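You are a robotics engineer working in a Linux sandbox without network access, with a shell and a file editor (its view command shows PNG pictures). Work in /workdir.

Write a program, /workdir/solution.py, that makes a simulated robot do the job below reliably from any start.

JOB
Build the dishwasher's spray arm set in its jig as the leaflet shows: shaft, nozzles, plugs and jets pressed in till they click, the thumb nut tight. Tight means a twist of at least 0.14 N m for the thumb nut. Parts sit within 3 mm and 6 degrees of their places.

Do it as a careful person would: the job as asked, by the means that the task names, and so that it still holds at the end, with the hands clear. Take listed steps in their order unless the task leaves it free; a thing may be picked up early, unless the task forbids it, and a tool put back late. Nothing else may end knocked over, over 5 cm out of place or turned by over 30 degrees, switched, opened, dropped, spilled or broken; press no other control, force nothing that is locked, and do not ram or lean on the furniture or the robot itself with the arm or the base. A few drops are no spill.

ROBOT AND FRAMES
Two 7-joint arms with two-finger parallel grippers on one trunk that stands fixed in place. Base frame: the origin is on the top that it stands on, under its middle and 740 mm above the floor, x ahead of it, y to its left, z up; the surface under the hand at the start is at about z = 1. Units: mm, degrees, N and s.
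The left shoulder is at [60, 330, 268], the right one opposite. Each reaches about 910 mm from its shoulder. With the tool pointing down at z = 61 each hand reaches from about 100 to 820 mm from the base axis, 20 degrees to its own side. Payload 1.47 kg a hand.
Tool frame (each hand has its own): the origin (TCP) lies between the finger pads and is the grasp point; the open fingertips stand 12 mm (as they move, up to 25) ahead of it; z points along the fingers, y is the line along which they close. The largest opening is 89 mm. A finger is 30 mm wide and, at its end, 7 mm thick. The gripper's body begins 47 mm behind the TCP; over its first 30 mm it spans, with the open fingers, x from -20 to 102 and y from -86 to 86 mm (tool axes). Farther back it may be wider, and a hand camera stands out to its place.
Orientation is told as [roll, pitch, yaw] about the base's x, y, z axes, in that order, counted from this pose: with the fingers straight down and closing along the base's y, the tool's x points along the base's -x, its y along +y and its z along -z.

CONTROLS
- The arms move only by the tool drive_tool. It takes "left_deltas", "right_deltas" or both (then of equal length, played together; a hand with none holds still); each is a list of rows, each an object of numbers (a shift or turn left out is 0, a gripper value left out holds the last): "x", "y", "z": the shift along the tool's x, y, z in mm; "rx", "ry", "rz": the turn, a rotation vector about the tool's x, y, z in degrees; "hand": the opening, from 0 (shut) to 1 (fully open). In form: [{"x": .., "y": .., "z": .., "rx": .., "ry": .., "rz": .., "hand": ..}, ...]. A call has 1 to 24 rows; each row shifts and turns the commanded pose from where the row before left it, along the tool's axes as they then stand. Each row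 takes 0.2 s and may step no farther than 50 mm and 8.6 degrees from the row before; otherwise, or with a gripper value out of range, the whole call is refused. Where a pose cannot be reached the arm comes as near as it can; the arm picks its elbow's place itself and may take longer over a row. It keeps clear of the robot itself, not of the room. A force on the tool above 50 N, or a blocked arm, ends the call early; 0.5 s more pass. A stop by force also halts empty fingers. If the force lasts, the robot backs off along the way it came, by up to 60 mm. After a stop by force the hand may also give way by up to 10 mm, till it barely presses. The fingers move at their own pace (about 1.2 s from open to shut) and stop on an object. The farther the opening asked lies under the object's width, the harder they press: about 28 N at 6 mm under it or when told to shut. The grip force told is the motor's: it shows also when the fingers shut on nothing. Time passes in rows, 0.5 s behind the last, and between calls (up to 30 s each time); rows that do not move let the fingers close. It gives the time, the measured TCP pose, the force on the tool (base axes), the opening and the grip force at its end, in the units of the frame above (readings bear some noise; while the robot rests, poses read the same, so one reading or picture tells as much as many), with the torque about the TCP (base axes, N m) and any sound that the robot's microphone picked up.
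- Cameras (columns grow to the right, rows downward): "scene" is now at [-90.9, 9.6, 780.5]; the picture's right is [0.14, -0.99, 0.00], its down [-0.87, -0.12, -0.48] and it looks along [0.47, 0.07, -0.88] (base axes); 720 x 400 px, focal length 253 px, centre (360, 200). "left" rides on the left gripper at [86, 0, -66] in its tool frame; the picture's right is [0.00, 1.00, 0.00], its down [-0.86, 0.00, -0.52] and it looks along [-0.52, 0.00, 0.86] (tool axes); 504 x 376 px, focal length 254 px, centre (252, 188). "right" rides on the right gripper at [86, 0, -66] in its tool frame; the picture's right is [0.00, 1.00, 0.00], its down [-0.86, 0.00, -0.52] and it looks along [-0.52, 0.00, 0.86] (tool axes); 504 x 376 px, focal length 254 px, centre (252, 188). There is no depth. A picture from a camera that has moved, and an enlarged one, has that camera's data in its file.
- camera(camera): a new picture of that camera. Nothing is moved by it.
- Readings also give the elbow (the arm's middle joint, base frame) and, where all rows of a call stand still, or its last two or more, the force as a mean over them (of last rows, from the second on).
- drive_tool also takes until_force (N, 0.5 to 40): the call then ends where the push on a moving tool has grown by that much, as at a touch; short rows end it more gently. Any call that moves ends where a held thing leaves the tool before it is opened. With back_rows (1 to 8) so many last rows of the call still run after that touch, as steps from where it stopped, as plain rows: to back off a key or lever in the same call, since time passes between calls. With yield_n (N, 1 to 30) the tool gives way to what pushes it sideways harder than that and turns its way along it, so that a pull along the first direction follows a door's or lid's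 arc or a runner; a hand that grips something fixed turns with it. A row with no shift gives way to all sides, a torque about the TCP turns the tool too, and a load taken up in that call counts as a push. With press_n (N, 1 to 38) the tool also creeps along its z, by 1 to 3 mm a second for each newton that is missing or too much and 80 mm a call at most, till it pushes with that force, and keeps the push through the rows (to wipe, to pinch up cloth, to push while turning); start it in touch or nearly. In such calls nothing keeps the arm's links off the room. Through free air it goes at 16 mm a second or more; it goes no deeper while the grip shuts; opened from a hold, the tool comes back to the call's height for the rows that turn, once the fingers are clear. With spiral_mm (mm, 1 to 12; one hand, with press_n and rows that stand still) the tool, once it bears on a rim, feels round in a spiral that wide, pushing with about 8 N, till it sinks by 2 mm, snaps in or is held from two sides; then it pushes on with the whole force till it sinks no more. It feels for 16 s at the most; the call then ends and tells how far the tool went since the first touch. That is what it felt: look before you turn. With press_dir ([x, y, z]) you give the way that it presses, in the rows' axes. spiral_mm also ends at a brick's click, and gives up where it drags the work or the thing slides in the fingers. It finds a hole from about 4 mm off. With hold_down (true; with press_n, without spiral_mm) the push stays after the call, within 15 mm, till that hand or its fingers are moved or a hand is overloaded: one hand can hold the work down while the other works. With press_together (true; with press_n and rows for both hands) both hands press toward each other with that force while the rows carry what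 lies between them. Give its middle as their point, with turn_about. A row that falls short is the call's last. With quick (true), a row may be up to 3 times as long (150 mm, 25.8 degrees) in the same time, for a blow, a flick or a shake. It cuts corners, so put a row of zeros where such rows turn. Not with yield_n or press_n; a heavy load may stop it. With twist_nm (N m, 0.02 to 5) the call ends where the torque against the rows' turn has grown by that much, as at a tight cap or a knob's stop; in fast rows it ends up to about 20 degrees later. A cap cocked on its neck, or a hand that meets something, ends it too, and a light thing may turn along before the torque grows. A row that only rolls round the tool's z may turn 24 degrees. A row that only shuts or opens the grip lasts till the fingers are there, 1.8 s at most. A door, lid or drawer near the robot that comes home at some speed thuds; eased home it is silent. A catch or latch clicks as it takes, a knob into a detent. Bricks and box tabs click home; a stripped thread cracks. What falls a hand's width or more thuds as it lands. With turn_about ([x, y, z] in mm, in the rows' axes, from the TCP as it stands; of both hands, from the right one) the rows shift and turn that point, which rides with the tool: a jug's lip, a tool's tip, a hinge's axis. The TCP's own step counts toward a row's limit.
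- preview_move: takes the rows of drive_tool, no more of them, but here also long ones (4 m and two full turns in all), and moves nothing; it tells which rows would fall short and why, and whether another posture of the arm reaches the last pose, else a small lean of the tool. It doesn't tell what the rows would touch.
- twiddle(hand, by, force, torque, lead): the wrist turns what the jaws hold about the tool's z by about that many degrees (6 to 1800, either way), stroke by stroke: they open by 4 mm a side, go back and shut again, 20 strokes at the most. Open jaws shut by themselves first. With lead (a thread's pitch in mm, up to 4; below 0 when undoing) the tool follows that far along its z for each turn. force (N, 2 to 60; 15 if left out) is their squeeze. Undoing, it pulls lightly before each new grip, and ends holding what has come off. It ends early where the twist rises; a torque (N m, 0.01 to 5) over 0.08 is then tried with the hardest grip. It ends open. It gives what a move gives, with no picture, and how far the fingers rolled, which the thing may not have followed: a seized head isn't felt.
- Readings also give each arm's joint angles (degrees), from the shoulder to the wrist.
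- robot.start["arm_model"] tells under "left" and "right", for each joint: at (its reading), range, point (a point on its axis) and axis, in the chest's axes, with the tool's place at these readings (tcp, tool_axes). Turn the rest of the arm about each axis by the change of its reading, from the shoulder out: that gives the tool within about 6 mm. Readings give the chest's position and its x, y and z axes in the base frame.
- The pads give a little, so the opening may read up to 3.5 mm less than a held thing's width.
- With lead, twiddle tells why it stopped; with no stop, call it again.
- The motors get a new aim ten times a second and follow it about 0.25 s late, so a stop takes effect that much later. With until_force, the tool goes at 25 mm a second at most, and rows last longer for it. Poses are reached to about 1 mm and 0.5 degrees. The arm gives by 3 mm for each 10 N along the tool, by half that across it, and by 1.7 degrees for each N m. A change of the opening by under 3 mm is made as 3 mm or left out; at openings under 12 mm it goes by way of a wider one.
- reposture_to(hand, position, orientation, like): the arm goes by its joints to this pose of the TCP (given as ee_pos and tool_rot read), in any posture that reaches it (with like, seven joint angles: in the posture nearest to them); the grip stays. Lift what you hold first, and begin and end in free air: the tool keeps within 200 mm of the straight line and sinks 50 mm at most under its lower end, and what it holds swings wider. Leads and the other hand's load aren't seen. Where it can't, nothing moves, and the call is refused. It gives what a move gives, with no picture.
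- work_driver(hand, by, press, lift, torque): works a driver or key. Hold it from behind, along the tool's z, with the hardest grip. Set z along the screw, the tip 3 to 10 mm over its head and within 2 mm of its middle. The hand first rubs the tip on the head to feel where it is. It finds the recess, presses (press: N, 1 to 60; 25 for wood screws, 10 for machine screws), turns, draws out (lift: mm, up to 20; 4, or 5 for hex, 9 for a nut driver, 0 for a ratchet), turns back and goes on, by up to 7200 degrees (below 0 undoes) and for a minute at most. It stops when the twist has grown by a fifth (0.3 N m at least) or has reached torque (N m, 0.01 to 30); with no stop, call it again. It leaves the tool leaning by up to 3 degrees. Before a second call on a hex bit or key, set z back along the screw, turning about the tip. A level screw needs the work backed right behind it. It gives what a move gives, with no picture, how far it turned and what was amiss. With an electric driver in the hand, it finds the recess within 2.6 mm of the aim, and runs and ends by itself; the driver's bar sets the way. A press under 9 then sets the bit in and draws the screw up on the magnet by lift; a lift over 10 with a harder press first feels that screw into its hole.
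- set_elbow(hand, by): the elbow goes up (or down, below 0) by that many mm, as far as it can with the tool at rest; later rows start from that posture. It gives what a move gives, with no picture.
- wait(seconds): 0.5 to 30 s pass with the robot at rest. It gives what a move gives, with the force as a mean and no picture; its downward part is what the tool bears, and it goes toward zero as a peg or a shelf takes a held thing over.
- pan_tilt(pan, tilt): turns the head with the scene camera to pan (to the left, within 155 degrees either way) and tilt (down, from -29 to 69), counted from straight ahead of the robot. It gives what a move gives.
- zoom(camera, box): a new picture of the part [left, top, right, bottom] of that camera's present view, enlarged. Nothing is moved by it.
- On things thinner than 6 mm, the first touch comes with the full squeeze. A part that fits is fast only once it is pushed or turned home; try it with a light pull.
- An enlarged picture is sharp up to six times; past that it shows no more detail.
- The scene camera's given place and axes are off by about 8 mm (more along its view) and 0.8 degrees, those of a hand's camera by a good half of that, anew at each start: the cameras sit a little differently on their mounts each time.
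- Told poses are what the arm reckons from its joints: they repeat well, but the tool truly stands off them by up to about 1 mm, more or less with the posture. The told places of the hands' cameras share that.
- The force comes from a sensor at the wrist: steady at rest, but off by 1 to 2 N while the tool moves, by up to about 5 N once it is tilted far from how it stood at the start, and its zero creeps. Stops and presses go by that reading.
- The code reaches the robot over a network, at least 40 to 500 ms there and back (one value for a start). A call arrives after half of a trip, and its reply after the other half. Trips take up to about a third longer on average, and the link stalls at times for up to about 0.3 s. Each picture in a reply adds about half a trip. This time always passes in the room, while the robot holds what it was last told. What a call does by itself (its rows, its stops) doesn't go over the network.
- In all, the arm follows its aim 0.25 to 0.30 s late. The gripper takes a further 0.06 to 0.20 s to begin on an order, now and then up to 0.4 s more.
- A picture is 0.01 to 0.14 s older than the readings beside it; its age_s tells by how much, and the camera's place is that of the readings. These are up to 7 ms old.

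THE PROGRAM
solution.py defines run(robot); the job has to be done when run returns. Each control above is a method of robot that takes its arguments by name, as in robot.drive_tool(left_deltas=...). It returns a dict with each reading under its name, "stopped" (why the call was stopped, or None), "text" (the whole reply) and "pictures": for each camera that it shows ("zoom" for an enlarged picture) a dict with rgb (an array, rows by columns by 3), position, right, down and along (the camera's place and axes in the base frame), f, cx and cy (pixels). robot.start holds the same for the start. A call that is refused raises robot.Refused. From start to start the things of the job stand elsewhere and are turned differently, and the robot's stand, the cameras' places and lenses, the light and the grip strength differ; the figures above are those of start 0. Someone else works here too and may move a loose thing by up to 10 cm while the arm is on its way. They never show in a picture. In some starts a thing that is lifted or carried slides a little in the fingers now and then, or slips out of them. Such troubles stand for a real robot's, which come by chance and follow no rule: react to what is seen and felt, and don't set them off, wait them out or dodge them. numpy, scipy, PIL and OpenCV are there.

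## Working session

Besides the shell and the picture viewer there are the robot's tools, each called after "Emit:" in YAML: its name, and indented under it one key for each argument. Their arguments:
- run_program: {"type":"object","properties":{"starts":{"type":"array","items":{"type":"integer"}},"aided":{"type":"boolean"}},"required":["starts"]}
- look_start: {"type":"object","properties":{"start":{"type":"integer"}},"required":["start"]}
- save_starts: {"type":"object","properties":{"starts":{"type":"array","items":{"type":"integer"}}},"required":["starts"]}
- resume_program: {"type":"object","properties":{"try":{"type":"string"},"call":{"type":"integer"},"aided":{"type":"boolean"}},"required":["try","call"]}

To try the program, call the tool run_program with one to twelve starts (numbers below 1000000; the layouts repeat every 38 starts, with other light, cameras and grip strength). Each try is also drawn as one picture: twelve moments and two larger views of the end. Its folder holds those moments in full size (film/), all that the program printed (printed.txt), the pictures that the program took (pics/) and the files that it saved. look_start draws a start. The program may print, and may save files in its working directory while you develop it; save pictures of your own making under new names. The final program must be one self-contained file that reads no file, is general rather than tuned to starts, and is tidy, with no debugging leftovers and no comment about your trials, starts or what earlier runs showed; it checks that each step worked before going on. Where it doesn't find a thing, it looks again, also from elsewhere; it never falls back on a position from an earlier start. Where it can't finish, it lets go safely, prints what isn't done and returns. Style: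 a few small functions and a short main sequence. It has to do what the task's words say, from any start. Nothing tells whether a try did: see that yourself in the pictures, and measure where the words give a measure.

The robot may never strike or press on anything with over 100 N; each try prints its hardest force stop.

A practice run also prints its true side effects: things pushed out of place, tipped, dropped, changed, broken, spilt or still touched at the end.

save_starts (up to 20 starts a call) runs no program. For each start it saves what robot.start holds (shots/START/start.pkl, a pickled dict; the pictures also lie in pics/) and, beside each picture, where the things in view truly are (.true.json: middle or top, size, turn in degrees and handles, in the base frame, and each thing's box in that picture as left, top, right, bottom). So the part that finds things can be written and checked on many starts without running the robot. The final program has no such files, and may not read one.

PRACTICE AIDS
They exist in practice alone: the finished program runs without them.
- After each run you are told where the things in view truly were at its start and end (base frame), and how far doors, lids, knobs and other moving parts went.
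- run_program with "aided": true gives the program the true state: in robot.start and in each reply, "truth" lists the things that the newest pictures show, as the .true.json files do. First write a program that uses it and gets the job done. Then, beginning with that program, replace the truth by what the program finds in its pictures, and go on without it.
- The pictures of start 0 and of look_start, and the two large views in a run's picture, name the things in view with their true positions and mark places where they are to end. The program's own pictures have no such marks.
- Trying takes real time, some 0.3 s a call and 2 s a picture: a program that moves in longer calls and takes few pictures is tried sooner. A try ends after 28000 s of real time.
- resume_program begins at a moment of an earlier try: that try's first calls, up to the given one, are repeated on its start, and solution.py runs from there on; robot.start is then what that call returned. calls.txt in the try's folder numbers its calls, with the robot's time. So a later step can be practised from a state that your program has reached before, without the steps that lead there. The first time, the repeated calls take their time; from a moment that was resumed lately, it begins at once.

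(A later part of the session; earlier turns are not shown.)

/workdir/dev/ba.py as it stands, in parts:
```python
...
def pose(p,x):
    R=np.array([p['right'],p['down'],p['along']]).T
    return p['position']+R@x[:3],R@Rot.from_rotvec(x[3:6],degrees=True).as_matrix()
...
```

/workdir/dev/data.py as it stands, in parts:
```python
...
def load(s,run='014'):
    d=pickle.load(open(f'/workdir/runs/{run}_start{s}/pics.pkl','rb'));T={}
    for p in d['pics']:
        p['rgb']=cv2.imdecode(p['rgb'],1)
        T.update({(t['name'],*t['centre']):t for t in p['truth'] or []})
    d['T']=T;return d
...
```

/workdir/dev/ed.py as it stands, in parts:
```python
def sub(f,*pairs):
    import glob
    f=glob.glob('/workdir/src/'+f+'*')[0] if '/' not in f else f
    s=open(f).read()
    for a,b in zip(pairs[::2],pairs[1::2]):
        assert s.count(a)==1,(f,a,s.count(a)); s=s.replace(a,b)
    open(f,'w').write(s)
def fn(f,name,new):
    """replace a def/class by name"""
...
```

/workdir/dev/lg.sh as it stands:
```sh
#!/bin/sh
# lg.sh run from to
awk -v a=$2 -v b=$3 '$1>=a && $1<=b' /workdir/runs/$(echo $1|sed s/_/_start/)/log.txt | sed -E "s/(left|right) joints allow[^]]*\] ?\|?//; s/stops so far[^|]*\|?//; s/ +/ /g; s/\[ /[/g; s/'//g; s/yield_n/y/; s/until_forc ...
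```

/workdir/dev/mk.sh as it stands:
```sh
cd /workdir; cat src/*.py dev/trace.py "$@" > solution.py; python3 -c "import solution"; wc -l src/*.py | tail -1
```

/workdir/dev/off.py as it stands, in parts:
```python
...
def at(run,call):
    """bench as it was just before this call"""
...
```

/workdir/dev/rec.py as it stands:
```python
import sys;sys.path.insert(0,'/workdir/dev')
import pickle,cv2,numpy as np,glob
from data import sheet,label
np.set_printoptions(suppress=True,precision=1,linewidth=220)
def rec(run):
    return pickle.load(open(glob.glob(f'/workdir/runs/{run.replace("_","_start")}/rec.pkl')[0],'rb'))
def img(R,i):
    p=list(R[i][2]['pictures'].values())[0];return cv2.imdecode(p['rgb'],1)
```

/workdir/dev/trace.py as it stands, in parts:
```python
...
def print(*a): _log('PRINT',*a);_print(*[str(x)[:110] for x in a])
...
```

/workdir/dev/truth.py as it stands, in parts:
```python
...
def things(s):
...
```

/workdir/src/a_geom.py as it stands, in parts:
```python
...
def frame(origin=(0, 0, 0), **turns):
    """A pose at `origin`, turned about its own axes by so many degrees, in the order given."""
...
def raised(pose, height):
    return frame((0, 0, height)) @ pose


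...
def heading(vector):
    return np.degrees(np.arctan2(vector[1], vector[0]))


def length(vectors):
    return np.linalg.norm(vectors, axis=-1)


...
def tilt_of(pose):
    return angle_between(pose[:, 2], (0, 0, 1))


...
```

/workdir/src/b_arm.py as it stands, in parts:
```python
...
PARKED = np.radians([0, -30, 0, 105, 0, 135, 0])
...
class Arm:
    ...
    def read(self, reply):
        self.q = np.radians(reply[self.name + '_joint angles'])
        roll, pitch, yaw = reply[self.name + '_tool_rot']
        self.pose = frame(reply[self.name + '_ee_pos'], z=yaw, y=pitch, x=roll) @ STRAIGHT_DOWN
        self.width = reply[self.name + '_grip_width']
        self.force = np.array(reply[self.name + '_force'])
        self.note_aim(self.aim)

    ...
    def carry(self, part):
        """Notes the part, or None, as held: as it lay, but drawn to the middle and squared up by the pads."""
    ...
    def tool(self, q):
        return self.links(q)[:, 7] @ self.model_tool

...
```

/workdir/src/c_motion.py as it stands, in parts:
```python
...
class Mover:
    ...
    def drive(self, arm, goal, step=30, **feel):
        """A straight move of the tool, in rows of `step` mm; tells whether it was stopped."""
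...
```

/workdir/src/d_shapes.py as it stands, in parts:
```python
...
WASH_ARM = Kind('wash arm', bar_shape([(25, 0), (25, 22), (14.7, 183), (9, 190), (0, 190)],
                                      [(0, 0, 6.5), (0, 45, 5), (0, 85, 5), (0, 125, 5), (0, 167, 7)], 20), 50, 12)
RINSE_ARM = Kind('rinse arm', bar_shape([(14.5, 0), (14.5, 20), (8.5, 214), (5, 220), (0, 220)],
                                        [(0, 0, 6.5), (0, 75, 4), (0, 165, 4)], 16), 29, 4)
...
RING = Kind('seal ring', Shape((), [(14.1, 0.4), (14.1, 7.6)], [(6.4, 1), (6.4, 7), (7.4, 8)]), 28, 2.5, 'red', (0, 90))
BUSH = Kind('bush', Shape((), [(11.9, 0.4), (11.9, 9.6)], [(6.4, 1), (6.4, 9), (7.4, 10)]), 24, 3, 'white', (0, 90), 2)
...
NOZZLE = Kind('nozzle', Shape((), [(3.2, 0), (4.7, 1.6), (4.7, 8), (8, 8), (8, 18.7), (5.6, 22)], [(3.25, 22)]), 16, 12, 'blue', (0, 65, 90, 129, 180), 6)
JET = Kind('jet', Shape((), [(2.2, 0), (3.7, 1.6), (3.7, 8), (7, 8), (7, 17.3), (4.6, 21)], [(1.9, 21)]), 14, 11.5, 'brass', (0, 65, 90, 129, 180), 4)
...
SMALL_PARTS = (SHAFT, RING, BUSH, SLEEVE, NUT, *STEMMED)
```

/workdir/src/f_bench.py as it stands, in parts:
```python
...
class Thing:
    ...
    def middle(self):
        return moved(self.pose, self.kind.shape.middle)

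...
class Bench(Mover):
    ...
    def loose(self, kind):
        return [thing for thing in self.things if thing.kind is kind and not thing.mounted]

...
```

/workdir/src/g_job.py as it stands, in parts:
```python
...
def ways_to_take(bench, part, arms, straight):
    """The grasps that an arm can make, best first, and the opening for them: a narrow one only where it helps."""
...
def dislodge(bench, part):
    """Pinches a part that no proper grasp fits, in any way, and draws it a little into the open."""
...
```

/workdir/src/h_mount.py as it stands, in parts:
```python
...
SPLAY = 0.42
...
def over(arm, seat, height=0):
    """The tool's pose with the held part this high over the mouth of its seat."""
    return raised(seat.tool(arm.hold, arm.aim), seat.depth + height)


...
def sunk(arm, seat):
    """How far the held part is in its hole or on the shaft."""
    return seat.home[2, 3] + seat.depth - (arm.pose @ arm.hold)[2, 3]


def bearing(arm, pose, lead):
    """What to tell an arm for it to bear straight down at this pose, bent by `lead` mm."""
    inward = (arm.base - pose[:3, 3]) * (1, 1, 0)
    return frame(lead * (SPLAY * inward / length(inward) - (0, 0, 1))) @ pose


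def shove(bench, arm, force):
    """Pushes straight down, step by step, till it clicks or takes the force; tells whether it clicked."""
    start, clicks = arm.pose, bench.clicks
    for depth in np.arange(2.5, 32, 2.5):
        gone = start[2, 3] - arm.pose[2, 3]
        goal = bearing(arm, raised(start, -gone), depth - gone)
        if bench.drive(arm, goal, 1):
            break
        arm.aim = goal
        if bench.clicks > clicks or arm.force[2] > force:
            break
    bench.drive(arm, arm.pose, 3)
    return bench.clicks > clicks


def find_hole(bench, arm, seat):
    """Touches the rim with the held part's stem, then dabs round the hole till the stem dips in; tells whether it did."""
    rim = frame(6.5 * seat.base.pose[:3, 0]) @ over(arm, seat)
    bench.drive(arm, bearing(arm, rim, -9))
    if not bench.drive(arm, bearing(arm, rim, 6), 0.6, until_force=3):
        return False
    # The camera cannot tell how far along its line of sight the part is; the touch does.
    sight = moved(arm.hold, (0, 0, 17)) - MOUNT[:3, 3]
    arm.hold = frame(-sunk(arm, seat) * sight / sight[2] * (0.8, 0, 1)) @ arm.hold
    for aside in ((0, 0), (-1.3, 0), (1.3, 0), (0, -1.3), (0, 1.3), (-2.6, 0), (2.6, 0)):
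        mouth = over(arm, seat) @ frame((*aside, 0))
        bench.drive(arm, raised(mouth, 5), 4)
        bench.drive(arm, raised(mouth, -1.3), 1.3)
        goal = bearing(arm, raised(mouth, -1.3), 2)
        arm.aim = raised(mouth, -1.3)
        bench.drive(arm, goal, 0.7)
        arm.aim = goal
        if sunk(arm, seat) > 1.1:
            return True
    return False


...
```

```bash
cd /workdir && sh dev/mk.sh && cat dev/vis.py | head -30 && cat > /tmp/t1.py <<'EOF'
exec(open('/workdir/dev/off.py').read())
def show(b,part):
    t=time.time()
    for straight in (True,False):
        r,w=ways_to_take(b,part,b.arms,straight)
        print('  ',part.kind.name,part.middle.round(),'tilt',round(tilt_of(part.pose)),'straight',straight,len(r),w,r and (r[0].arm.name,round(r[0].cost,1),round(tilt_of(r[0].poses[0]))),round(time.time()-t,1))
        if r: break
b,R=at('025_27',80)
print([ (t.kind.name,t.middle.round()) for t in b.things])
for a in b.arms: a.q=PARKED.copy();a.pose=a.tool(a.q[None])[0]
for k,p in ((RING,(520,-436)),(JET,(443,-436))):
    if not any(length(t.middle[:2]-p)<10 for t in b.things): b.things.append(Thing(k,frame((*p,0))))
for t in b.things:
    if t.kind in SMALL_PARTS: show(b,t)
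b,R=at('025_9',80)
for a in b.arms: a.q=PARKED.copy();a.pose=a.tool(a.q[None])[0];a.carry(None)
if not any(length(t.middle[:2]-(69,27))<10 for t in b.things): b.things.append(Thing(BUSH,frame((69,27,0))))
for t in b.things:
    if t.kind in SMALL_PARTS+(WASH_ARM,RINSE_ARM) and not t.mounted: show(b,t)
EOF
python3 /tmp/t1.py
```

```text
 1559 total
import sys,types,glob
sys.path.insert(0,'/workdir/dev')
from data import *
for f in sorted(glob.glob('/workdir/src/*.py')): exec(compile(open(f).read(),f,'exec'))
np.set_printoptions(suppress=True,precision=2,linewidth=200)
def P(p,err=np.eye(4)): return Picture(types.SimpleNamespace(camera_error=err,width=p['width'],pose=p['tool']),p)
def draw(pic,items,k=2,crop=None,gamma=.7):
    im=cv2.resize((255*(pic.rgb/255)**gamma).astype('u1'),None,fx=k,fy=k,interpolation=cv2.INTER_CUBIC)
    for it,col in zip(items,itertools.cycle([(255,0,0),(0,255,255),(255,255,0)])):
        for u,v in pic.outline(*it)[1]:
            if abs(u)<2000 and abs(v)<2000: cv2.circle(im,(int(((u+.5)*k-.5)*16),int(((v+.5)*k-.5)*16)),10,col,-1,cv2.LINE_AA,4)
    if crop is not None:
        u,v=(pic.project(crop[0])+.5)*k;im=cv2.getRectSubPix(im,(crop[1],crop[1]),(float(round(u)),float(round(v))))
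    return im
[('jig', array([366.,  32.,  14.])), ('leaflet', array([556.,  27.,   0.])), ('nozzle holder', array([373., 337.,  18.])), ('nozzle', array([425., 418.,  13.])), ('nozzle', array([355., 422.,  13.])), ('nozzle', array([557., 316.,  11.])), ('plug', array([425., 249.,  13.])), ('wash arm', array([272.,  28.,  22.])), ('jet holder', array([ 378., -360.,   18.])), ('bush', array([ 205., -140.,    5.])), ('jet', array([ 322., -270.,   12.])), ('jet', array([ 269., -278.,   12.])), ('shaft', array([ 148., -204.,   15.])), ('thumb nut', array([196.,  63.,   9.])), ('seal ring', array([ 520., -436.,    4.])), ('bush', array([ 569., -385.,    5.])), ('sleeve', array([ 499., -318.,   14.])), ('jet', array([ 404., -241.,   12.])), ('jet', array([ 443., -436.,   10.])), ('plug', array([122., 243.,  11.])), ('nozzle', array([203., 221.,  11.])), ('nozzle', array([514., 200.,  13.])), ('nozzle', array([522.,  20.,  13.])), ('rinse arm', array([462.,  -6.,  18.]))]
   nozzle [425. 418.  13.] tilt 0 straight True 192 30 ('left', np.float64(0.7), 180) 0.7
   nozzle [355. 422.  13.] tilt 0 straight True 188 30 ('left', np.float64(0.7), 180) 0.7
   nozzle [557. 316.  11.] tilt 0 straight True 165 30 ('left', np.float64(0.6), 180) 0.7
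   plug [425. 249.  13.] tilt 180 straight True 0 27.7 [] 0.0
   plug [425. 249.  13.] tilt 180 straight False 8 34.7 ('left', np.float64(14.1), 140) 1.1
   bush [ 205. -140.    5.] tilt 0 straight True 282 38 ('left', np.float64(0.7), 180) 1.0
   jet [ 322. -270.   12.] tilt 0 straight True 287 28 ('left', np.float64(0.5), 180) 1.0
   jet [ 269. -278.   12.] tilt 0 straight True 152 28 ('left', np.float64(0.5), 180) 0.8
   shaft [ 148. -204.   15.] tilt 0 straight True 7 26 ('right', np.float64(3.1), 180) 0.5
   thumb nut [196.  63.   9.] tilt 0 straight True 353 44 ('right', np.float64(0.7), 180) 1.0
   seal ring [ 520. -436.    4.] tilt 1 straight True 56 42 ('right', np.float64(0.7), 179) 0.7
   bush [ 569. -385.    5.] tilt 0 straight True 197 38 ('right', np.float64(0.6), 180) 0.7
   sleeve [ 499. -318.   14.] tilt 1 straight True 198 36 ('right', np.float64(0.7), 179) 0.8
   jet [ 404. -241.   12.] tilt 0 straight True 210 28 ('left', np.float64(0.5), 180) 1.1
   jet [ 443. -436.   10.] tilt 0 straight True 57 28 ('right', np.float64(0.7), 180) 0.7
   plug [122. 243.  11.] tilt 0 straight True 0 27.7 [] 0.4
   plug [122. 243.  11.] tilt 0 straight False 265 34.7 ('right', np.float64(2.6), 156) 5.8
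   nozzle [203. 221.  11.] tilt 0 straight True 120 30 ('right', np.float64(0.6), 180) 0.7
   nozzle [514. 200.  13.] tilt 0 straight True 261 30 ('right', np.float64(0.6), 180) 0.9
   nozzle [522.  20.  13.] tilt 0 straight True 227 30 ('right', np.float64(0.6), 180) 0.9
   plug [466. 347.  11.] tilt 0 straight True 0 27.7 [] 0.4
   plug [466. 347.  11.] tilt 0 straight False 0 27.7 [] 5.3
   plug [324. 282.  13.] tilt 0 straight True 0 27.7 [] 0.5
   plug [324. 282.  13.] tilt 0 straight False 0 27.7 [] 5.5
   nozzle [347. 239.  13.] tilt 0 straight True 0 23.0 [] 0.5
   nozzle [347. 239.  13.] tilt 0 straight False 0 23.0 [] 5.7
   nozzle [105. 443.  11.] tilt 0 straight True 0 23.0 [] 0.3
   nozzle [105. 443.  11.] tilt 0 straight False 2 30 ('left', np.float64(8.0), 156) 3.9
   nozzle [219. 444.  13.] tilt 0 straight True 0 23.0 [] 0.3
   nozzle [219. 444.  13.] tilt 0 straight False 0 23.0 [] 4.3
   nozzle [157. 410.  13.] tilt 0 straight True 0 23.0 [] 0.3
   nozzle [157. 410.  13.] tilt 0 straight False 0 23.0 [] 4.0
   nozzle [131. 247.  13.] tilt 0 straight True 0 23.0 [] 0.4
   nozzle [131. 247.  13.] tilt 0 straight False 0 23.0 [] 5.0
   bush [ 389. -310.    7.] tilt 0 straight True 0 31.0 [] 0.5
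   bush [ 389. -310.    7.] tilt 0 straight False 0 31.0 [] 4.3
   sleeve [ 314. -259.   14.] tilt 0 straight True 0 29.0 [] 0.5
   sleeve [ 314. -259.   14.] tilt 0 straight False 0 29.0 [] 5.5
   jet [ 412. -183.   12.] tilt 0 straight True 0 21.0 [] 0.5
   jet [ 412. -183.   12.] tilt 0 straight False 0 21.0 [] 6.3
   thumb nut [  29. -182.    9.] tilt 0 straight True 1 44 ('right', np.float64(5.9), 180) 0.5
   shaft [ 512. -230.   15.] tilt 1 straight True 0 19.0 [] 0.4
   shaft [ 512. -230.   15.] tilt 1 straight False 0 19.0 [] 5.3
   jet [113. -70.  10.] tilt 0 straight True 0 21.0 [] 0.6
   jet [113. -70.  10.] tilt 0 straight False 11 28 ('left', np.float64(7.3), 128) 6.4
   wash arm [173. -16.  22.] tilt 0 straight True 0 57.0 [] 0.1
   wash arm [173. -16.  22.] tilt 0 straight False 0 57.0 [] 2.2
   bush [69. 27.  5.] tilt 0 straight True 0 31.0 [] 0.5
   bush [69. 27.  5.] tilt 0 straight False 0 31.0 [] 5.0
   nozzle [ 94. 216.  11.] tilt 0 straight True 0 23.0 [] 0.4
   nozzle [ 94. 216.  11.] tilt 0 straight False 15 30 ('left', np.float64(5.7), 147) 5.2
   seal ring [ 509. -347.    4.] tilt 0 straight True 0 35.0 [] 0.4
   seal ring [ 509. -347.    4.] tilt 0 straight False 0 35.0 [] 4.5
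   jet [ 528. -293.    7.] tilt 90 straight True 0 21.0 [] 0.0
   jet [ 528. -293.    7.] tilt 90 straight False 0 21.0 [] 0.4
   jet [ 341. -108.   12.] tilt 0 straight True 0 21.0 [] 0.5
   jet [ 341. -108.   12.] tilt 0 straight False 0 21.0 [] 6.5
```

```bash
cd /workdir && cat > /tmp/t1.py <<'EOF'
exec(open('/workdir/dev/off.py').read())
def show(b,part):
    t=time.time()
    for straight in (True,False):
        r,w=ways_to_take(b,part,b.arms,straight)
        if r: break
    print('  ',part.kind.name,part.middle.round(),'tilt',round(tilt_of(part.pose)),'straight',straight,len(r),w,r and (r[0].arm.name,round(float(r[0].cost),1),round(tilt_of(r[0].poses[0]))),round(time.time()-t,1))
b,R=at('025_9',125)
b.unknown=[]
for a in b.arms: a.q=PARKED.copy();a.pose=a.tool(a.q[None])[0];a.carry(None)
for t in b.things:
    if t.kind in SMALL_PARTS+(WASH_ARM,RINSE_ARM) and not t.mounted: show(b,t)
EOF
python3 /tmp/t1.py; grep -n "MOUNT\|PRINT" runs/025_start9/log.txt | head -50
```

```text
   plug [466. 347.  11.] tilt 0 straight True 165 34.7 ('left', 0.7, 180) 0.7
   plug [324. 282.  13.] tilt 0 straight True 50 34.7 ('right', 1.5, 180) 0.9
   nozzle [347. 239.  13.] tilt 0 straight True 219 30 ('right', 0.6, 180) 1.1
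   nozzle [105. 443.  11.] tilt 0 straight False 75 30 ('left', 3.2, 156) 4.3
   nozzle [219. 444.  13.] tilt 0 straight True 6 30 ('left', 2.9, 180) 0.3
   nozzle [157. 410.  13.] tilt 0 straight False 187 30 ('left', 3.2, 156) 4.5
   nozzle [131. 247.  13.] tilt 0 straight False 151 30 ('right', 2.6, 156) 5.5
   bush [ 389. -310.    7.] tilt 0 straight True 370 38 ('right', 0.7, 180) 1.0
   sleeve [ 314. -259.   14.] tilt 0 straight True 281 36 ('left', 0.5, 180) 1.0
   jet [ 412. -183.   12.] tilt 0 straight True 272 28 ('left', 0.6, 180) 0.9
   thumb nut [  29. -182.    9.] tilt 0 straight True 1 44 ('right', 5.9, 180) 0.4
   jet [113. -70.  10.] tilt 0 straight True 162 28 ('left', 0.7, 180) 0.9
   wash arm [173. -16.  22.] tilt 0 straight True 26 64 ('left', 0.7, 180) 0.2
   bush [69. 27.  5.] tilt 0 straight False 160 38 ('right', 4.0, 156) 5.9
   nozzle [ 94. 216.  11.] tilt 0 straight False 232 30 ('left', 3.3, 156) 5.9
   jet [ 528. -293.    7.] tilt 90 straight False 99 28 ('right', 2.6, 154) 0.6
   jet [ 341. -108.   12.] tilt 0 straight True 334 28 ('left', 0.6, 180) 1.1
11:  83  191.4 MOUNT shaft (0.0, 0.0, 14.0)
23: 104  245.1 MOUNT seal ring (0.0, 0.0, 20.0)
38: 127  288.3 MOUNT bush (0.0, 0.0, 28.0)
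39: 127  288.3 PRINT Setback: the bush is not where it was seen, or out of reach
53: 148  337.1 MOUNT wash arm (0.0, 0.0, 38.0)
68: 171  383.2 MOUNT plug (0.0, -167.0, 12.0)
80: 191  422.0 MOUNT plug (0.0, 167.0, 12.0)
92: 211  461.2 MOUNT nozzle (0.0, -45.0, 12.0)
103: 229  494.9 MOUNT nozzle (0.0, 45.0, 12.0)
133: 276  592.0 MOUNT nozzle (0.0, -85.0, 12.0)
151: 309  661.5 PRINT Setback: the nozzle did not find its way in
160: 326  694.1 PRINT Setback: the fingers missed the nozzle
179: 360  767.0 MOUNT nozzle (0.0, 85.0, 12.0)
191: 382  809.3 MOUNT nozzle (0.0, -125.0, 12.0)
210: 419  889.3 MOUNT nozzle (0.0, 125.0, 12.0)
214: 432  910.5 PRINT Setback: the nozzle is not where it was seen, or out of reach
216: 437  921.8 PRINT Setback: the nozzle is not where it was seen, or out of reach
218: 442  931.0 PRINT Setback: the nozzle is not where it was seen, or out of reach
222: 455  958.3 PRINT Setback: the nozzle is not where it was seen, or out of reach
224: 463  970.0 PRINT Setback: the nozzle is not where it was seen, or out of reach
227: 474  994.8 PRINT Setback: the nozzle is not where it was seen, or out of reach
229: 479 1008.4 PRINT Setback: the nozzle is not where it was seen, or out of reach
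231: 483 1021.3 PRINT Setback: the nozzle is not where it was seen, or out of reach
233: 486 1028.2 PRINT Setback: the nozzle is not where it was seen, or out of reach
235: 489 1035.0 PRINT Setback: the nozzle is not where it was seen, or out of reach
237: 495 1045.9 PRINT Setback: the nozzle is not where it was seen, or out of reach
239: 499 1055.7 PRINT Setback: the nozzle is not where it was seen, or out of reach
241: 504 1067.2 PRINT Setback: the nozzle is not where it was seen, or out of reach
244: 517 1089.0 PRINT Setback: the nozzle is not where it was seen, or out of reach
247: 532 1119.1 PRINT Setback: the nozzle is not where it was seen, or out of reach
249: 536 1130.8 PRINT Setback: the nozzle is not where it was seen, or out of reach
250: 536 1130.8 PRINT Not done: the nozzle and the parts after it are not mounted
```

```bash
cd /workdir && cat > /tmp/t2.py <<'EOF'
exec(open('/workdir/dev/off.py').read())
b,R=at('025_9',431)
for a in b.arms: a.q=PARKED.copy();a.aim=a.pose=a.tool(a.q[None])[0];a.carry(None)
print([(t.kind.name,t.middle.round(),round(tilt_of(t.pose)),round(heading(t.pose[:,2])),round(heading(t.pose[:,0]))) for t in b.things if not t.mounted])
part=b.loose(NOZZLE)[0]
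t=time.time();r,w=ways_to_take(b,part,b.arms,False);print(len(r),w,time.time()-t)
def begin(ranked,width):
    print('ranked',len(ranked),width,[(o.arm.name,round(o.cost,1),o.poses[1][:3,3].round(),round(heading(o.poses[1][:,1])),round(tilt_of(o.poses[1])),o.poses[2][:3,3].round()) for o in ranked[:5]]);raise Failed
b.begin=begin
t=time.time()
try: dislodge(b,part)
except Failed: print(time.time()-t)
# seats
for n,jig in ((0,(370,127)),):
    pass
import json,glob
for n in range(38):
    fs=glob.glob(f'/workdir/shots/{n}/**/*scene*.true.json',recursive=True)
    T=json.load(open(fs[0]));T=T if isinstance(T,list) else T.get('things',T)
    j=[t for t in T if 'jig' in str(t.get('name'))]
    if n==0: print(j)
    break
EOF
python3 /tmp/t2.py; cat dev/data.py
```

```text
[('leaflet', array([443.,  33.,   0.]), 25, 0, 0), ('nozzle holder', array([278., 349.,  18.]), 0, 0, -90), ('jet holder', array([ 278., -362.,   18.]), 0, 0, 90), ('sleeve', array([ 314., -259.,   14.]), 0, 98, 0), ('jet', array([ 412., -183.,   12.]), 0, -167, 0), ('thumb nut', array([  29., -182.,    9.]), 0, -132, 0), ('jet', array([113., -70.,  10.]), 0, 96, 0), ('jet', array([ 528., -293.,    7.]), 90, -97, -97), ('jet', array([ 341., -108.,   12.]), 0, 77, 0), ('bush', array([69., 26.,  5.]), 0, -176, 0), ('rinse arm', array([399.,  63.,  18.]), 0, 0, 4), ('nozzle', array([379., -22.,  10.]), 90, 9, 9)]
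0 23.0 0.7515404224395752
ranked 172 30.673963986238434 [('left', np.float64(6.6), array([368., -24.,  29.]), -81, 180, array([343., -24.,  32.])), ('right', np.float64(6.6), array([368., -24.,  29.]), -81, 180, array([343., -24.,  32.])), ('right', np.float64(6.7), array([368., -24.,  29.]), -81, 180, array([343., -24.,  32.])), ('right', np.float64(6.7), array([368., -24.,  29.]), -81, 180, array([343., -24.,  32.])), ('left', np.float64(6.7), array([368., -21.,  29.]), -96, 180, array([343., -21.,  32.]))]
8.269690036773682
[]
import pickle,glob,cv2,numpy as np,functools
STARTS=[1,2,3,5,7,8,9,13,15,16,18,33]
@functools.cache
def load(s,run='014'):
    d=pickle.load(open(f'/workdir/runs/{run}_start{s}/pics.pkl','rb'));T={}
    for p in d['pics']:
        p['rgb']=cv2.imdecode(p['rgb'],1)
        T.update({(t['name'],*t['centre']):t for t in p['truth'] or []})
    d['T']=T;return d
def sheet(ims,cols,out='/tmp/m.png',size=None,gamma=1):
    ims=[cv2.resize(i,size,interpolation=cv2.INTER_AREA) if size else i for i in ims]
    while len(ims)%cols: ims.append(ims[0]*0)
    M=np.vstack([np.hstack(ims[i:i+cols]) for i in range(0,len(ims),cols)])
    cv2.imwrite(out,(255*(M/255)**gamma).astype('u1')[...,::-1])
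def label(im,t,y=10):
    im=np.ascontiguousarray(im);cv2.putText(im,str(t),(2,y),0,.38,(255,255,0),1);return im
```

Emit:
run_program:
  starts: [27]
  aided: true

```text
start 27: the program ran to its end; ended at 1314 s after 683 calls; force stops 0; side effects: none; picture: runs/028_start27/film.png
truly, at the start (base frame, mm): seal ring middle [519.0, -437.0, 6.0], turned -21.0 degrees; bearing bush middle [209.0, -141.0, 7.0], turned -9.0 degrees; bearing bush middle [568.0, -387.0, 5.0], turned -173.0 degrees; spacer sleeve middle [499.0, -320.0, 14.0], turned 89.0 degrees; wash arm middle [277.0, 28.0, 12.0], turned -90.0 degrees; rinse arm middle [464.0, -7.0, 10.0], turned -87.0 degrees; arm shaft middle [147.0, -205.0, 62.0], turned -17.0 degrees; flush plug middle [426.0, 247.0, 13.0], turned 11.0 degrees; flush plug middle [126.0, 243.0, 11.0], turned -177.0 degrees; wash nozzle middle [206.0, 221.0, 11.0], turned -131.0 degrees; wash nozzle middle [517.0, 198.0, 13.0], turned -32.0 degrees; wash nozzle middle [558.0, 312.0, 11.0], turned 17.0 degrees; wash nozzle middle [523.0, 18.0, 13.0], turned -6.0 degrees; wash nozzle middle [428.0, 415.0, 13.0], turned -122.0 degrees; wash nozzle middle [358.0, 419.0, 13.0], turned 98.0 degrees; rinse jet middle [405.0, -242.0, 13.0], turned 19.0 degrees
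truly, at the end (base frame, mm): bearing bush middle [369.0, 30.0, 117.0], turned -127.0 degrees; spacer sleeve middle [369.0, 30.0, 84.0], turned 89.0 degrees; wash arm middle [369.0, 29.0, 62.0], turned -90.0 degrees; rinse arm middle [369.0, 29.0, 104.0], turned -90.0 degrees; arm shaft middle [369.0, 30.0, 76.0], turned -180.0 degrees; flush plug middle [368.0, 196.0, 75.0], turned -5.0 degrees; flush plug middle [369.0, -138.0, 75.0], turned -42.0 degrees; wash nozzle middle [369.0, -56.0, 75.0], turned -146.0 degrees; wash nozzle middle [369.0, -16.0, 75.0], turned -31.0 degrees; wash nozzle middle [368.0, 114.0, 75.0], turned -13.0 degrees; wash nozzle middle [368.0, 74.0, 75.0], turned -7.0 degrees; wash nozzle middle [368.0, 154.0, 75.0], turned -153.0 degrees; wash nozzle middle [369.0, -96.0, 75.0], turned -6.0 degrees; rinse jet middle [368.0, 104.0, 115.0], turned 144.0 degrees; rinse jet middle [368.0, 194.0, 115.0], turned -145.0 degrees; rinse jet middle [369.0, -136.0, 115.0], turned 39.0 degrees
real 2652 cpu 181 calls 683
```

```bash
cd /workdir && grep "MOUNT\|PRINT\|HOLE\|SHOVE\|STOCK\|PUTDOWN\|is_in\|twidd" runs/028_start27/log.txt | cut -c1-260
```

```text
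   5   10.7 STOCK
  97  173.3 MOUNT shaft (0.0, 0.0, 14.0)
 121  226.0   SHOVE True [ 0  0 -2]121.3 [0 0 2]121.1 [0 1 6]121.0 [ 0  1 11]121.0 [ 0  1 15]121.0 [ 2  2 15]119.6 [ 0  1 -2]119.6
 123  228.6 MOUNT seal ring (0.0, 0.0, 20.0)
 146  269.1   is_in True 0.85 [-0.6  0.1  1.5] r[-0.7 -1.  -0. ]
 146  269.1 MOUNT bush (0.0, 0.0, 28.0)
 168  308.7   is_in True 0.87 [ 0.1 -0.6  0.1] r[ 0.2  0.3 -0. ]
 168  308.7 MOUNT wash arm (0.0, 0.0, 38.0)
 190  345.7   is_in True 0.83 [-0.  -0.1  0.9] r[-0.4  0.3  0.2]
 190  345.7 MOUNT plug (0.0, -167.0, 12.0)
 200  369.0   PUTDOWN right plug 24
 223  414.3   HOLE True dabs 1 dz -0.3 sunk 3.4
 228  420.9   SHOVE True [0 0 1]103.4 [-1 -1  5]102.8 [-2  0  9]102.7 [-4 -1 14]101.7 [-2  1  2]101.9
 230  423.3 MOUNT plug (0.0, 167.0, 12.0)
 248  457.3   PUTDOWN left plug 120
 263  490.6   PUTDOWN right plug 64
 292  546.9   HOLE True dabs 1 dz -0.3 sunk 3.3
 297  553.4   SHOVE True [3 0 1]103.7 [4 0 2]102.9 [ 2 -1  8]102.7 [4 0 9]101.9 [4 0 0]102.1
 299  556.1 MOUNT nozzle (0.0, -45.0, 12.0)
 330  604.3   HOLE True dabs 5 dz -0.4 sunk 1.4
 336  611.7   SHOVE True [-1 -1  5]106.5 [ 0 -1  7]106.3 [ 1 -2  9]105.0 [ 0 -1 12]104.7 [ 1 -3  8]100.5 [1 0 2]100.4
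 338  614.2 MOUNT nozzle (0.0, 45.0, 12.0)
 356  642.5   HOLE True dabs 1 dz -0.5 sunk 1.5
 362  650.1   SHOVE True [3 1 4]106.9 [2 0 6]106.7 [3 1 9]105.4 [ 2  0 12]104.3 [5 0 9]100.9 [3 1 1]100.9
 364  653.3 MOUNT nozzle (0.0, -85.0, 12.0)
 388  692.7   HOLE True dabs 2 dz -0.9 sunk 1.2
 394  700.8   SHOVE True [-1 -1  5]106.7 [0 0 8]106.1 [-1 -1 10]105.0 [-1  0 13]104.0 [1 1 8]100.4 [ 0  0 -1]101.5
 396  704.2 MOUNT nozzle (0.0, 85.0, 12.0)
 416  739.1   HOLE True dabs 1 dz 0.1 sunk 1.7
 421  745.2   SHOVE True [ 2 -1  5]106.7 [1 0 9]106.2 [ 2  1 10]105.0 [ 2 -2  7]100.9 [2 0 2]100.8
 423  747.7 MOUNT nozzle (0.0, -125.0, 12.0)
 442  779.6   HOLE True dabs 1 dz -0.3 sunk 1.4
 449  789.0   SHOVE True [4 1 4]107.5 [3 0 6]107.2 [4 0 8]106.7 [ 3  1 11]105.1 [ 2  0 13]104.6 [ 5 -2  9]101.1 [ 4 -1 -1]101.4
 451  791.5 MOUNT nozzle (0.0, 125.0, 12.0)
 470  821.2   HOLE True dabs 1 dz -0.2 sunk 1.4
 476  828.9   SHOVE True [3 0 3]107.6 [4 1 6]107.1 [3 0 8]105.7 [ 3  0 12]104.9 [ 4 -1  8]101.1 [ 4  0 -2]101.4
 478  832.0 MOUNT sleeve (0.0, 0.0, 58.0)
 500  871.9   is_in True 0.8 [0.7 0.5 0.4] r[-0.7 -0.4  0. ]
 500  871.9 MOUNT rinse arm (0.0, 0.0, 82.0)
 521  905.3   is_in True 0.78 [-0.  -0.1 -0.9] r[-0.2  0.  -0.4]
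 521  905.3 MOUNT jet (0.0, -75.0, 8.0)
 541  937.1   HOLE True dabs 1 dz 0.3 sunk 1.4
 549  947.3   SHOVE True [0 3 4]146.9 [1 3 3]143.7 [1 3 4]142.1 [0 3 7]141.6 [ 0  2 11]141.4 [-1  2 14]141.3 [ 0  3 15]139.2 [0 2 1]139.1
 551  949.7 MOUNT jet (0.0, -165.0, 8.0)
 572  987.0   HOLE True dabs 1 dz -0.0 sunk 3.7
 580  998.1   SHOVE True [0 0 0]141.5 [0 1 3]141.4 [0 1 6]141.4 [0 1 8]141.3 [ 0  0 11]141.2 [ 1 -1 13]141.1 [ 1  0 14]139.5 [1 0 0]139.5
 582 1000.6 MOUNT jet (0.0, 75.0, 8.0)
 601 1030.9   HOLE True dabs 1 dz -0.2 sunk 3.5
 607 1038.7   SHOVE True [3 1 1]142.9 [2 1 3]141.8 [3 2 7]141.7 [ 1  2 11]141.6 [ 2  3 14]140.6 [2 2 1]140.6
 609 1041.2 MOUNT jet (0.0, 165.0, 8.0)
 628 1073.6   HOLE True dabs 1 dz 0.6 sunk 1.5
 636 1084.2   SHOVE True [0 3 3]147.4 [0 4 1]142.5 [-1  2  4]142.4 [-1  1  7]142.3 [-1  1 10]142.0 [-1  2 12]141.9 [ 0  4 12]140.9 [0 2 0]140.9
 638 1087.1 MOUNT bush (0.0, 0.0, 98.0)
 660 1122.7   is_in True 0.85 [ 0.6 -0.6 -0.4] r[ 0.5  0.1 -0. ]
 660 1122.7 MOUNT thumb nut (0.0, 0.0, 108.0)
 676 1207.4       twidd r {'by': 1800, 'force': 15, 'torque': 0.22, 'lead': 1.25} [367.8  30.7 159.3] [ 0.  -0.7 80.3] F [-0.5  0.4  0.5] w 44.3 0 fingers rolled: 910.0 | strokes: 6
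 677 1269.4       twidd r {'by': 1800, 'force': 15, 'torque': 0.22, 'lead': 1.25} [367.7  30.8 156.3] [-0.8 -1.  79.9] F [-0.6  0.3  0.8] w 44.3 0 fingers rolled: 900.0 | strokes: 6
 678 1306.2       twidd r {'by': 1800, 'force': 15, 'torque': 0.22, 'lead': 1.25} [367.4  30.8 155.6] [ -1.    0.6 155. ] F [-0.3  0.1  0.5] w 44.3 0 fingers rolled: 310.0 | strokes: 4 | stopped: the twist at the wrist rose to the torque asked for
 682 1311.8   is_in True 0.76 [0.  0.5 1.7] r[ 0.3  0.  -0. ]
```

View /workdir/runs/028_start27/film.png

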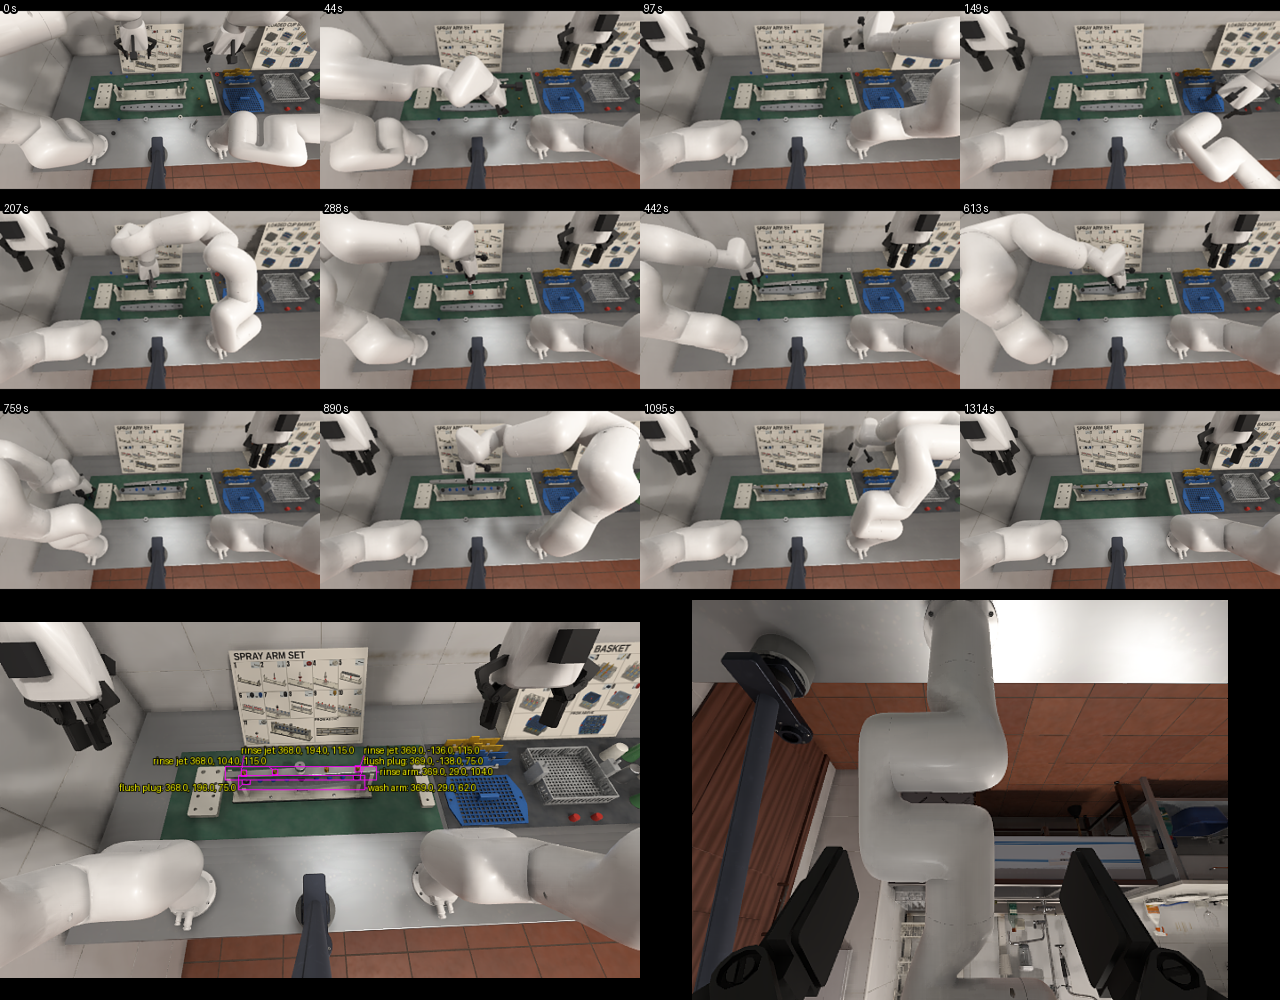

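```bash
cd /workdir && cat > /tmp/t3.py <<'EOF'
exec(open('/workdir/dev/off.py').read())
run=sys.argv[1];st,R=rec(run)
for i in range(int(sys.argv[2]),int(sys.argv[3])):
    n,k,r=R[i]
    if n=='drive_tool':
        h='left' if 'left_deltas' in k else 'right'
        print(i,h[0],np.array(r[h+'_ee_pos']),np.array(r[h+'_tool_rot']),np.array(r[h+'_force']),len(k[h+'_deltas']),str(r['stopped'])[:30],r.get('heard'))
EOF
python3 /tmp/t3.py 028_27 311 337;echo; python3 /tmp/t3.py 028_27 379 390; sh dev/lg.sh 028_27 299 332
```

```text
312 l [370.3 -16.3 119. ] [  0.    0.5 119.8] [-0.1 -0.2  0. ] 2 None None
313 l [380.  -18.6 117.8] [  0.    0.5 119.8] [ 0.1 -0.3  0.6] 1 None None
314 l [375.6 -15.3 108.4] [  0.    0.5 119.8] [0.1 0.1 0.9] 24 stopped in row 21 (left hand): None
315 l [369.3 -15.8 113.9] [  0.    0.5 119.8] [0.1 0.  0. ] 3 None None
316 l [369.6 -15.8 108. ] [  0.    0.5 119.8] [-0.2 -0.1  1.8] 5 None None
317 l [369.7 -15.8 107.3] [  0.    0.6 119.8] [-0.2 -1.   3.1] 4 None None
318 l [369.  -14.8 113.1] [  0.    0.5 119.8] [ 0.  -0.2 -0.5] 3 None None
319 l [369.1 -15.2 108.1] [  0.    0.5 119.8] [-0.2  0.   1.8] 5 None None
320 l [369.  -14.6 107.5] [  0.    0.8 119.8] [ 1.2 -2.3  3. ] 4 None None
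321 l [370.8 -17.1 113.7] [  0.    0.4 119.8] [-0.2 -0.3 -0.1] 3 None None
322 l [371.2 -17.1 108.6] [  0.    0.5 119.8] [-0.4 -0.2  2.3] 5 None None
323 l [371.1 -17.1 108.6] [  0.    0.7 119.8] [ 0.1 -0.4  5.1] 4 None None
324 l [371.7 -15.3 113.1] [  0.    0.5 119.8] [-0.2 -0.3  0.1] 3 None None
325 l [371.3 -15.8 107.7] [  0.    0.5 119.8] [-1.3 -0.5  2.2] 5 None None
326 l [371.4 -15.5 107.4] [  0.1   0.6 119.8] [-1.3 -1.6  3.6] 4 None None
327 l [369.5 -16.4 113.3] [  0.    0.4 119.8] [0.2 0.  0.2] 3 None None
328 l [369.9 -17.  108. ] [  0.    0.5 119.8] [0.2 0.  1.7] 5 None None
329 l [369.3 -16.4 107. ] [ -0.1   0.7 119.8] [ 1.2 -1.6  3.2] 4 None None
330 l [369.3 -16.4 106.5] [  0.    0.9 119.8] [-0.6 -1.3  5. ] 1 None None
331 l [369.5 -16.3 106.3] [ -0.1   1.  119.8] [ 0.1 -0.7  7.4] 3 None None
332 l [369.5 -16.2 105. ] [ -0.2   1.2 119.8] [ 1.3 -1.7  8.8] 3 None None
333 l [369.3 -16.2 104.7] [ -0.2   1.2 119.8] [ 0.2 -0.6 11.7] 3 None None
334 l [369.2 -15.7 100.5] [ -0.1   1.4 119.8] [ 1.3 -2.9  8.4] 3 None snap
335 l [369.1 -15.4 100.4] [ -0.2   1.3 119.8] [0.8 0.4 1.5] 3 None None
336 l [369.5 -15.6 100.9] [ -0.2   1.3 119.8] [ 0.3 -0.5  0.2] 1 None None

379 r [368.3 -53.3 118.8] [   0.     0.2 -120.2] [-0.3  0.1  0.5] 2 None None
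380 r [377.4 -51.2 117.9] [  -0.1    0.1 -120.2] [-0.4  0.1  0.3] 1 None None
381 r [373.5 -54.1 108.2] [  -0.1    0.1 -120.2] [-0.9 -0.2  2. ] 24 stopped in row 20 (right hand) None
382 r [367.3 -54.4 113.4] [   0.     0.2 -120.2] [-0.4  0.1  0.3] 3 None None
383 r [367.8 -53.8 108.2] [  -0.1    0.2 -120.2] [-0.7  0.6  1.8] 5 None None
384 r [367.3 -54.3 107.2] [   0.1    0.3 -120.3] [1.4 0.6 3.3] 4 None None
385 r [366.1 -55.9 113.5] [   0.     0.1 -120.2] [-0.6  0.   0.2] 3 None None
386 r [368.3 -54.4 107.9] [  -0.1    0.2 -120.2] [-1.3 -0.1  2.3] 6 None None
387 r [367.9 -54.4 107. ] [   0.1    0.3 -120.2] [ 0.5 -0.6  3.9] 4 None None
388 r [368.  -54.4 106.7] [   0.     0.2 -120.2] [-0.9 -0.8  4.9] 1 None None
389 r [367.9 -54.5 106.1] [   0.2    0.6 -120.2] [-0.4  0.   7.9] 3 None None
 299 556.1 MOUNT nozzle (0.0, -45.0, 12.0)
 300 558.1 drive l [366.9 197. 162.4] [-0.5 0.4 119.6] F [0.3 -0.2 -0.2] w 28.3 0 
 303 561.1 refresh left True nozzle[518 197 13]t0 [-0.3 0.6 0. ]
 305 565.2 drive l {uf: 8} [517.9 196.8 38.6] [0.1 -0.1 120. ] F [0.2 -0.1 0.2] w 28.3 0 
 306 566.7 drive l [518. 196.8 38.8] [0.1 0. 120. ] F [0.2 0. 0.2] w 16.0 28 
 311 574.1 hold 0.68 [-0.4 0. 0. ] r[-0. -0.5 -0. ] at [-0.6 0. 36.8]
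 312 574.1 locate True 0.85 0.85 [-1.2 0. -0. ] r[0. 0. 0.3] at [370.2 -15.8 64. ]
 313 575.9 home [370.3 -16.1 100.8] now [370.3 -16.3 119. ]
 315 581.6 drive l {uf: 3} [375.6 -15.3 108.4] [0. 0.5 119.8] F [0.1 0.1 0.9] w 16.0 28 st 21: FORCE
 330 604.3 HOLE True dabs 5 dz -0.4 sunk 1.4
```

```bash
cd /workdir && cat dev/ed.py | head -30 && cat > /tmp/e.py <<'EOF'
import sys;sys.path.insert(0,'/workdir/dev')
from ed import *
fn('h_','bearing','''def bear(bench, arm, pose, lead, step=1, **feel):
    """Has the tool bear straight down at this pose, the arm bent by `lead` mm; tells whether it was stopped."""
    inward = (arm.base - pose[:3, 3]) * (1, 1, 0)
    goal = frame(lead * (SPLAY * inward / length(inward) - (0, 0, 1))) @ pose
    stopped = bench.drive(arm, goal, step, **feel)
    arm.aim = arm.aim if stopped else goal
    return stopped
''')
sub('h_','''        goal = bearing(arm, raised(start, -gone), depth - gone)
        if bench.drive(arm, goal, 1):
            break
        arm.aim = goal
        if bench.clicks > clicks or arm.force[2] > force:
            break
''','''        if bear(bench, arm, raised(start, -gone), depth - gone) or bench.clicks > clicks or arm.force[2] > force:
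            break
''','''    bench.drive(arm, bearing(arm, rim, -9))
    if not bench.drive(arm, bearing(arm, rim, 6), 0.6, until_force=3):
''','''    bear(bench, arm, rim, -9, 30)
    if not bear(bench, arm, rim, 6, 0.6, until_force=3):
''','''        mouth = over(arm, seat) @ frame((*aside, 0))
        bench.drive(arm, raised(mouth, 5), 4)
        bench.drive(arm, raised(mouth, -1.3), 1.3)
        goal = bearing(arm, raised(mouth, -1.3), 2)
        arm.aim = raised(mouth, -1.3)
        bench.drive(arm, goal, 0.7)
        arm.aim = goal
        if sunk(arm, seat) > 1.1:
''','''        dipped = over(arm, seat, -1.3) @ frame((*aside, 0))
        bench.drive(arm, raised(dipped, 6.3), 4)
        bear(bench, arm, dipped, 0, 1.3)
        bear(bench, arm, dipped, 2, 0.7)
        if sunk(arm, seat) > 0.85:
''')
EOF
python3 /tmp/e.py; sh dev/mk.sh; grep -n "bearing" src/*.py
```

```text
def sub(f,*pairs):
    import glob
    f=glob.glob('/workdir/src/'+f+'*')[0] if '/' not in f else f
    s=open(f).read()
    for a,b in zip(pairs[::2],pairs[1::2]):
        assert s.count(a)==1,(f,a,s.count(a)); s=s.replace(a,b)
    open(f,'w').write(s)
def fn(f,name,new):
    """replace a def/class by name"""
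    import glob,ast
    f=glob.glob('/workdir/src/'+f+'*')[0];s=open(f).read();L=s.split('\n')
    n=[n for n in ast.walk(ast.parse(s)) if getattr(n,'name',None)==name and hasattr(n,'body')];assert len(n)==1,(name,len(n));n=n[0]
    a=min([n.lineno]+[d.lineno for d in n.decorator_list]);b=n.end_lineno
    if not new.strip():
        while b<len(L) and not L[b].strip(): b+=1
    L[a-1:b]=new.strip('\n').split('\n') if new.strip() else []
    open(f,'w').write('\n'.join(L))
 1555 total
```

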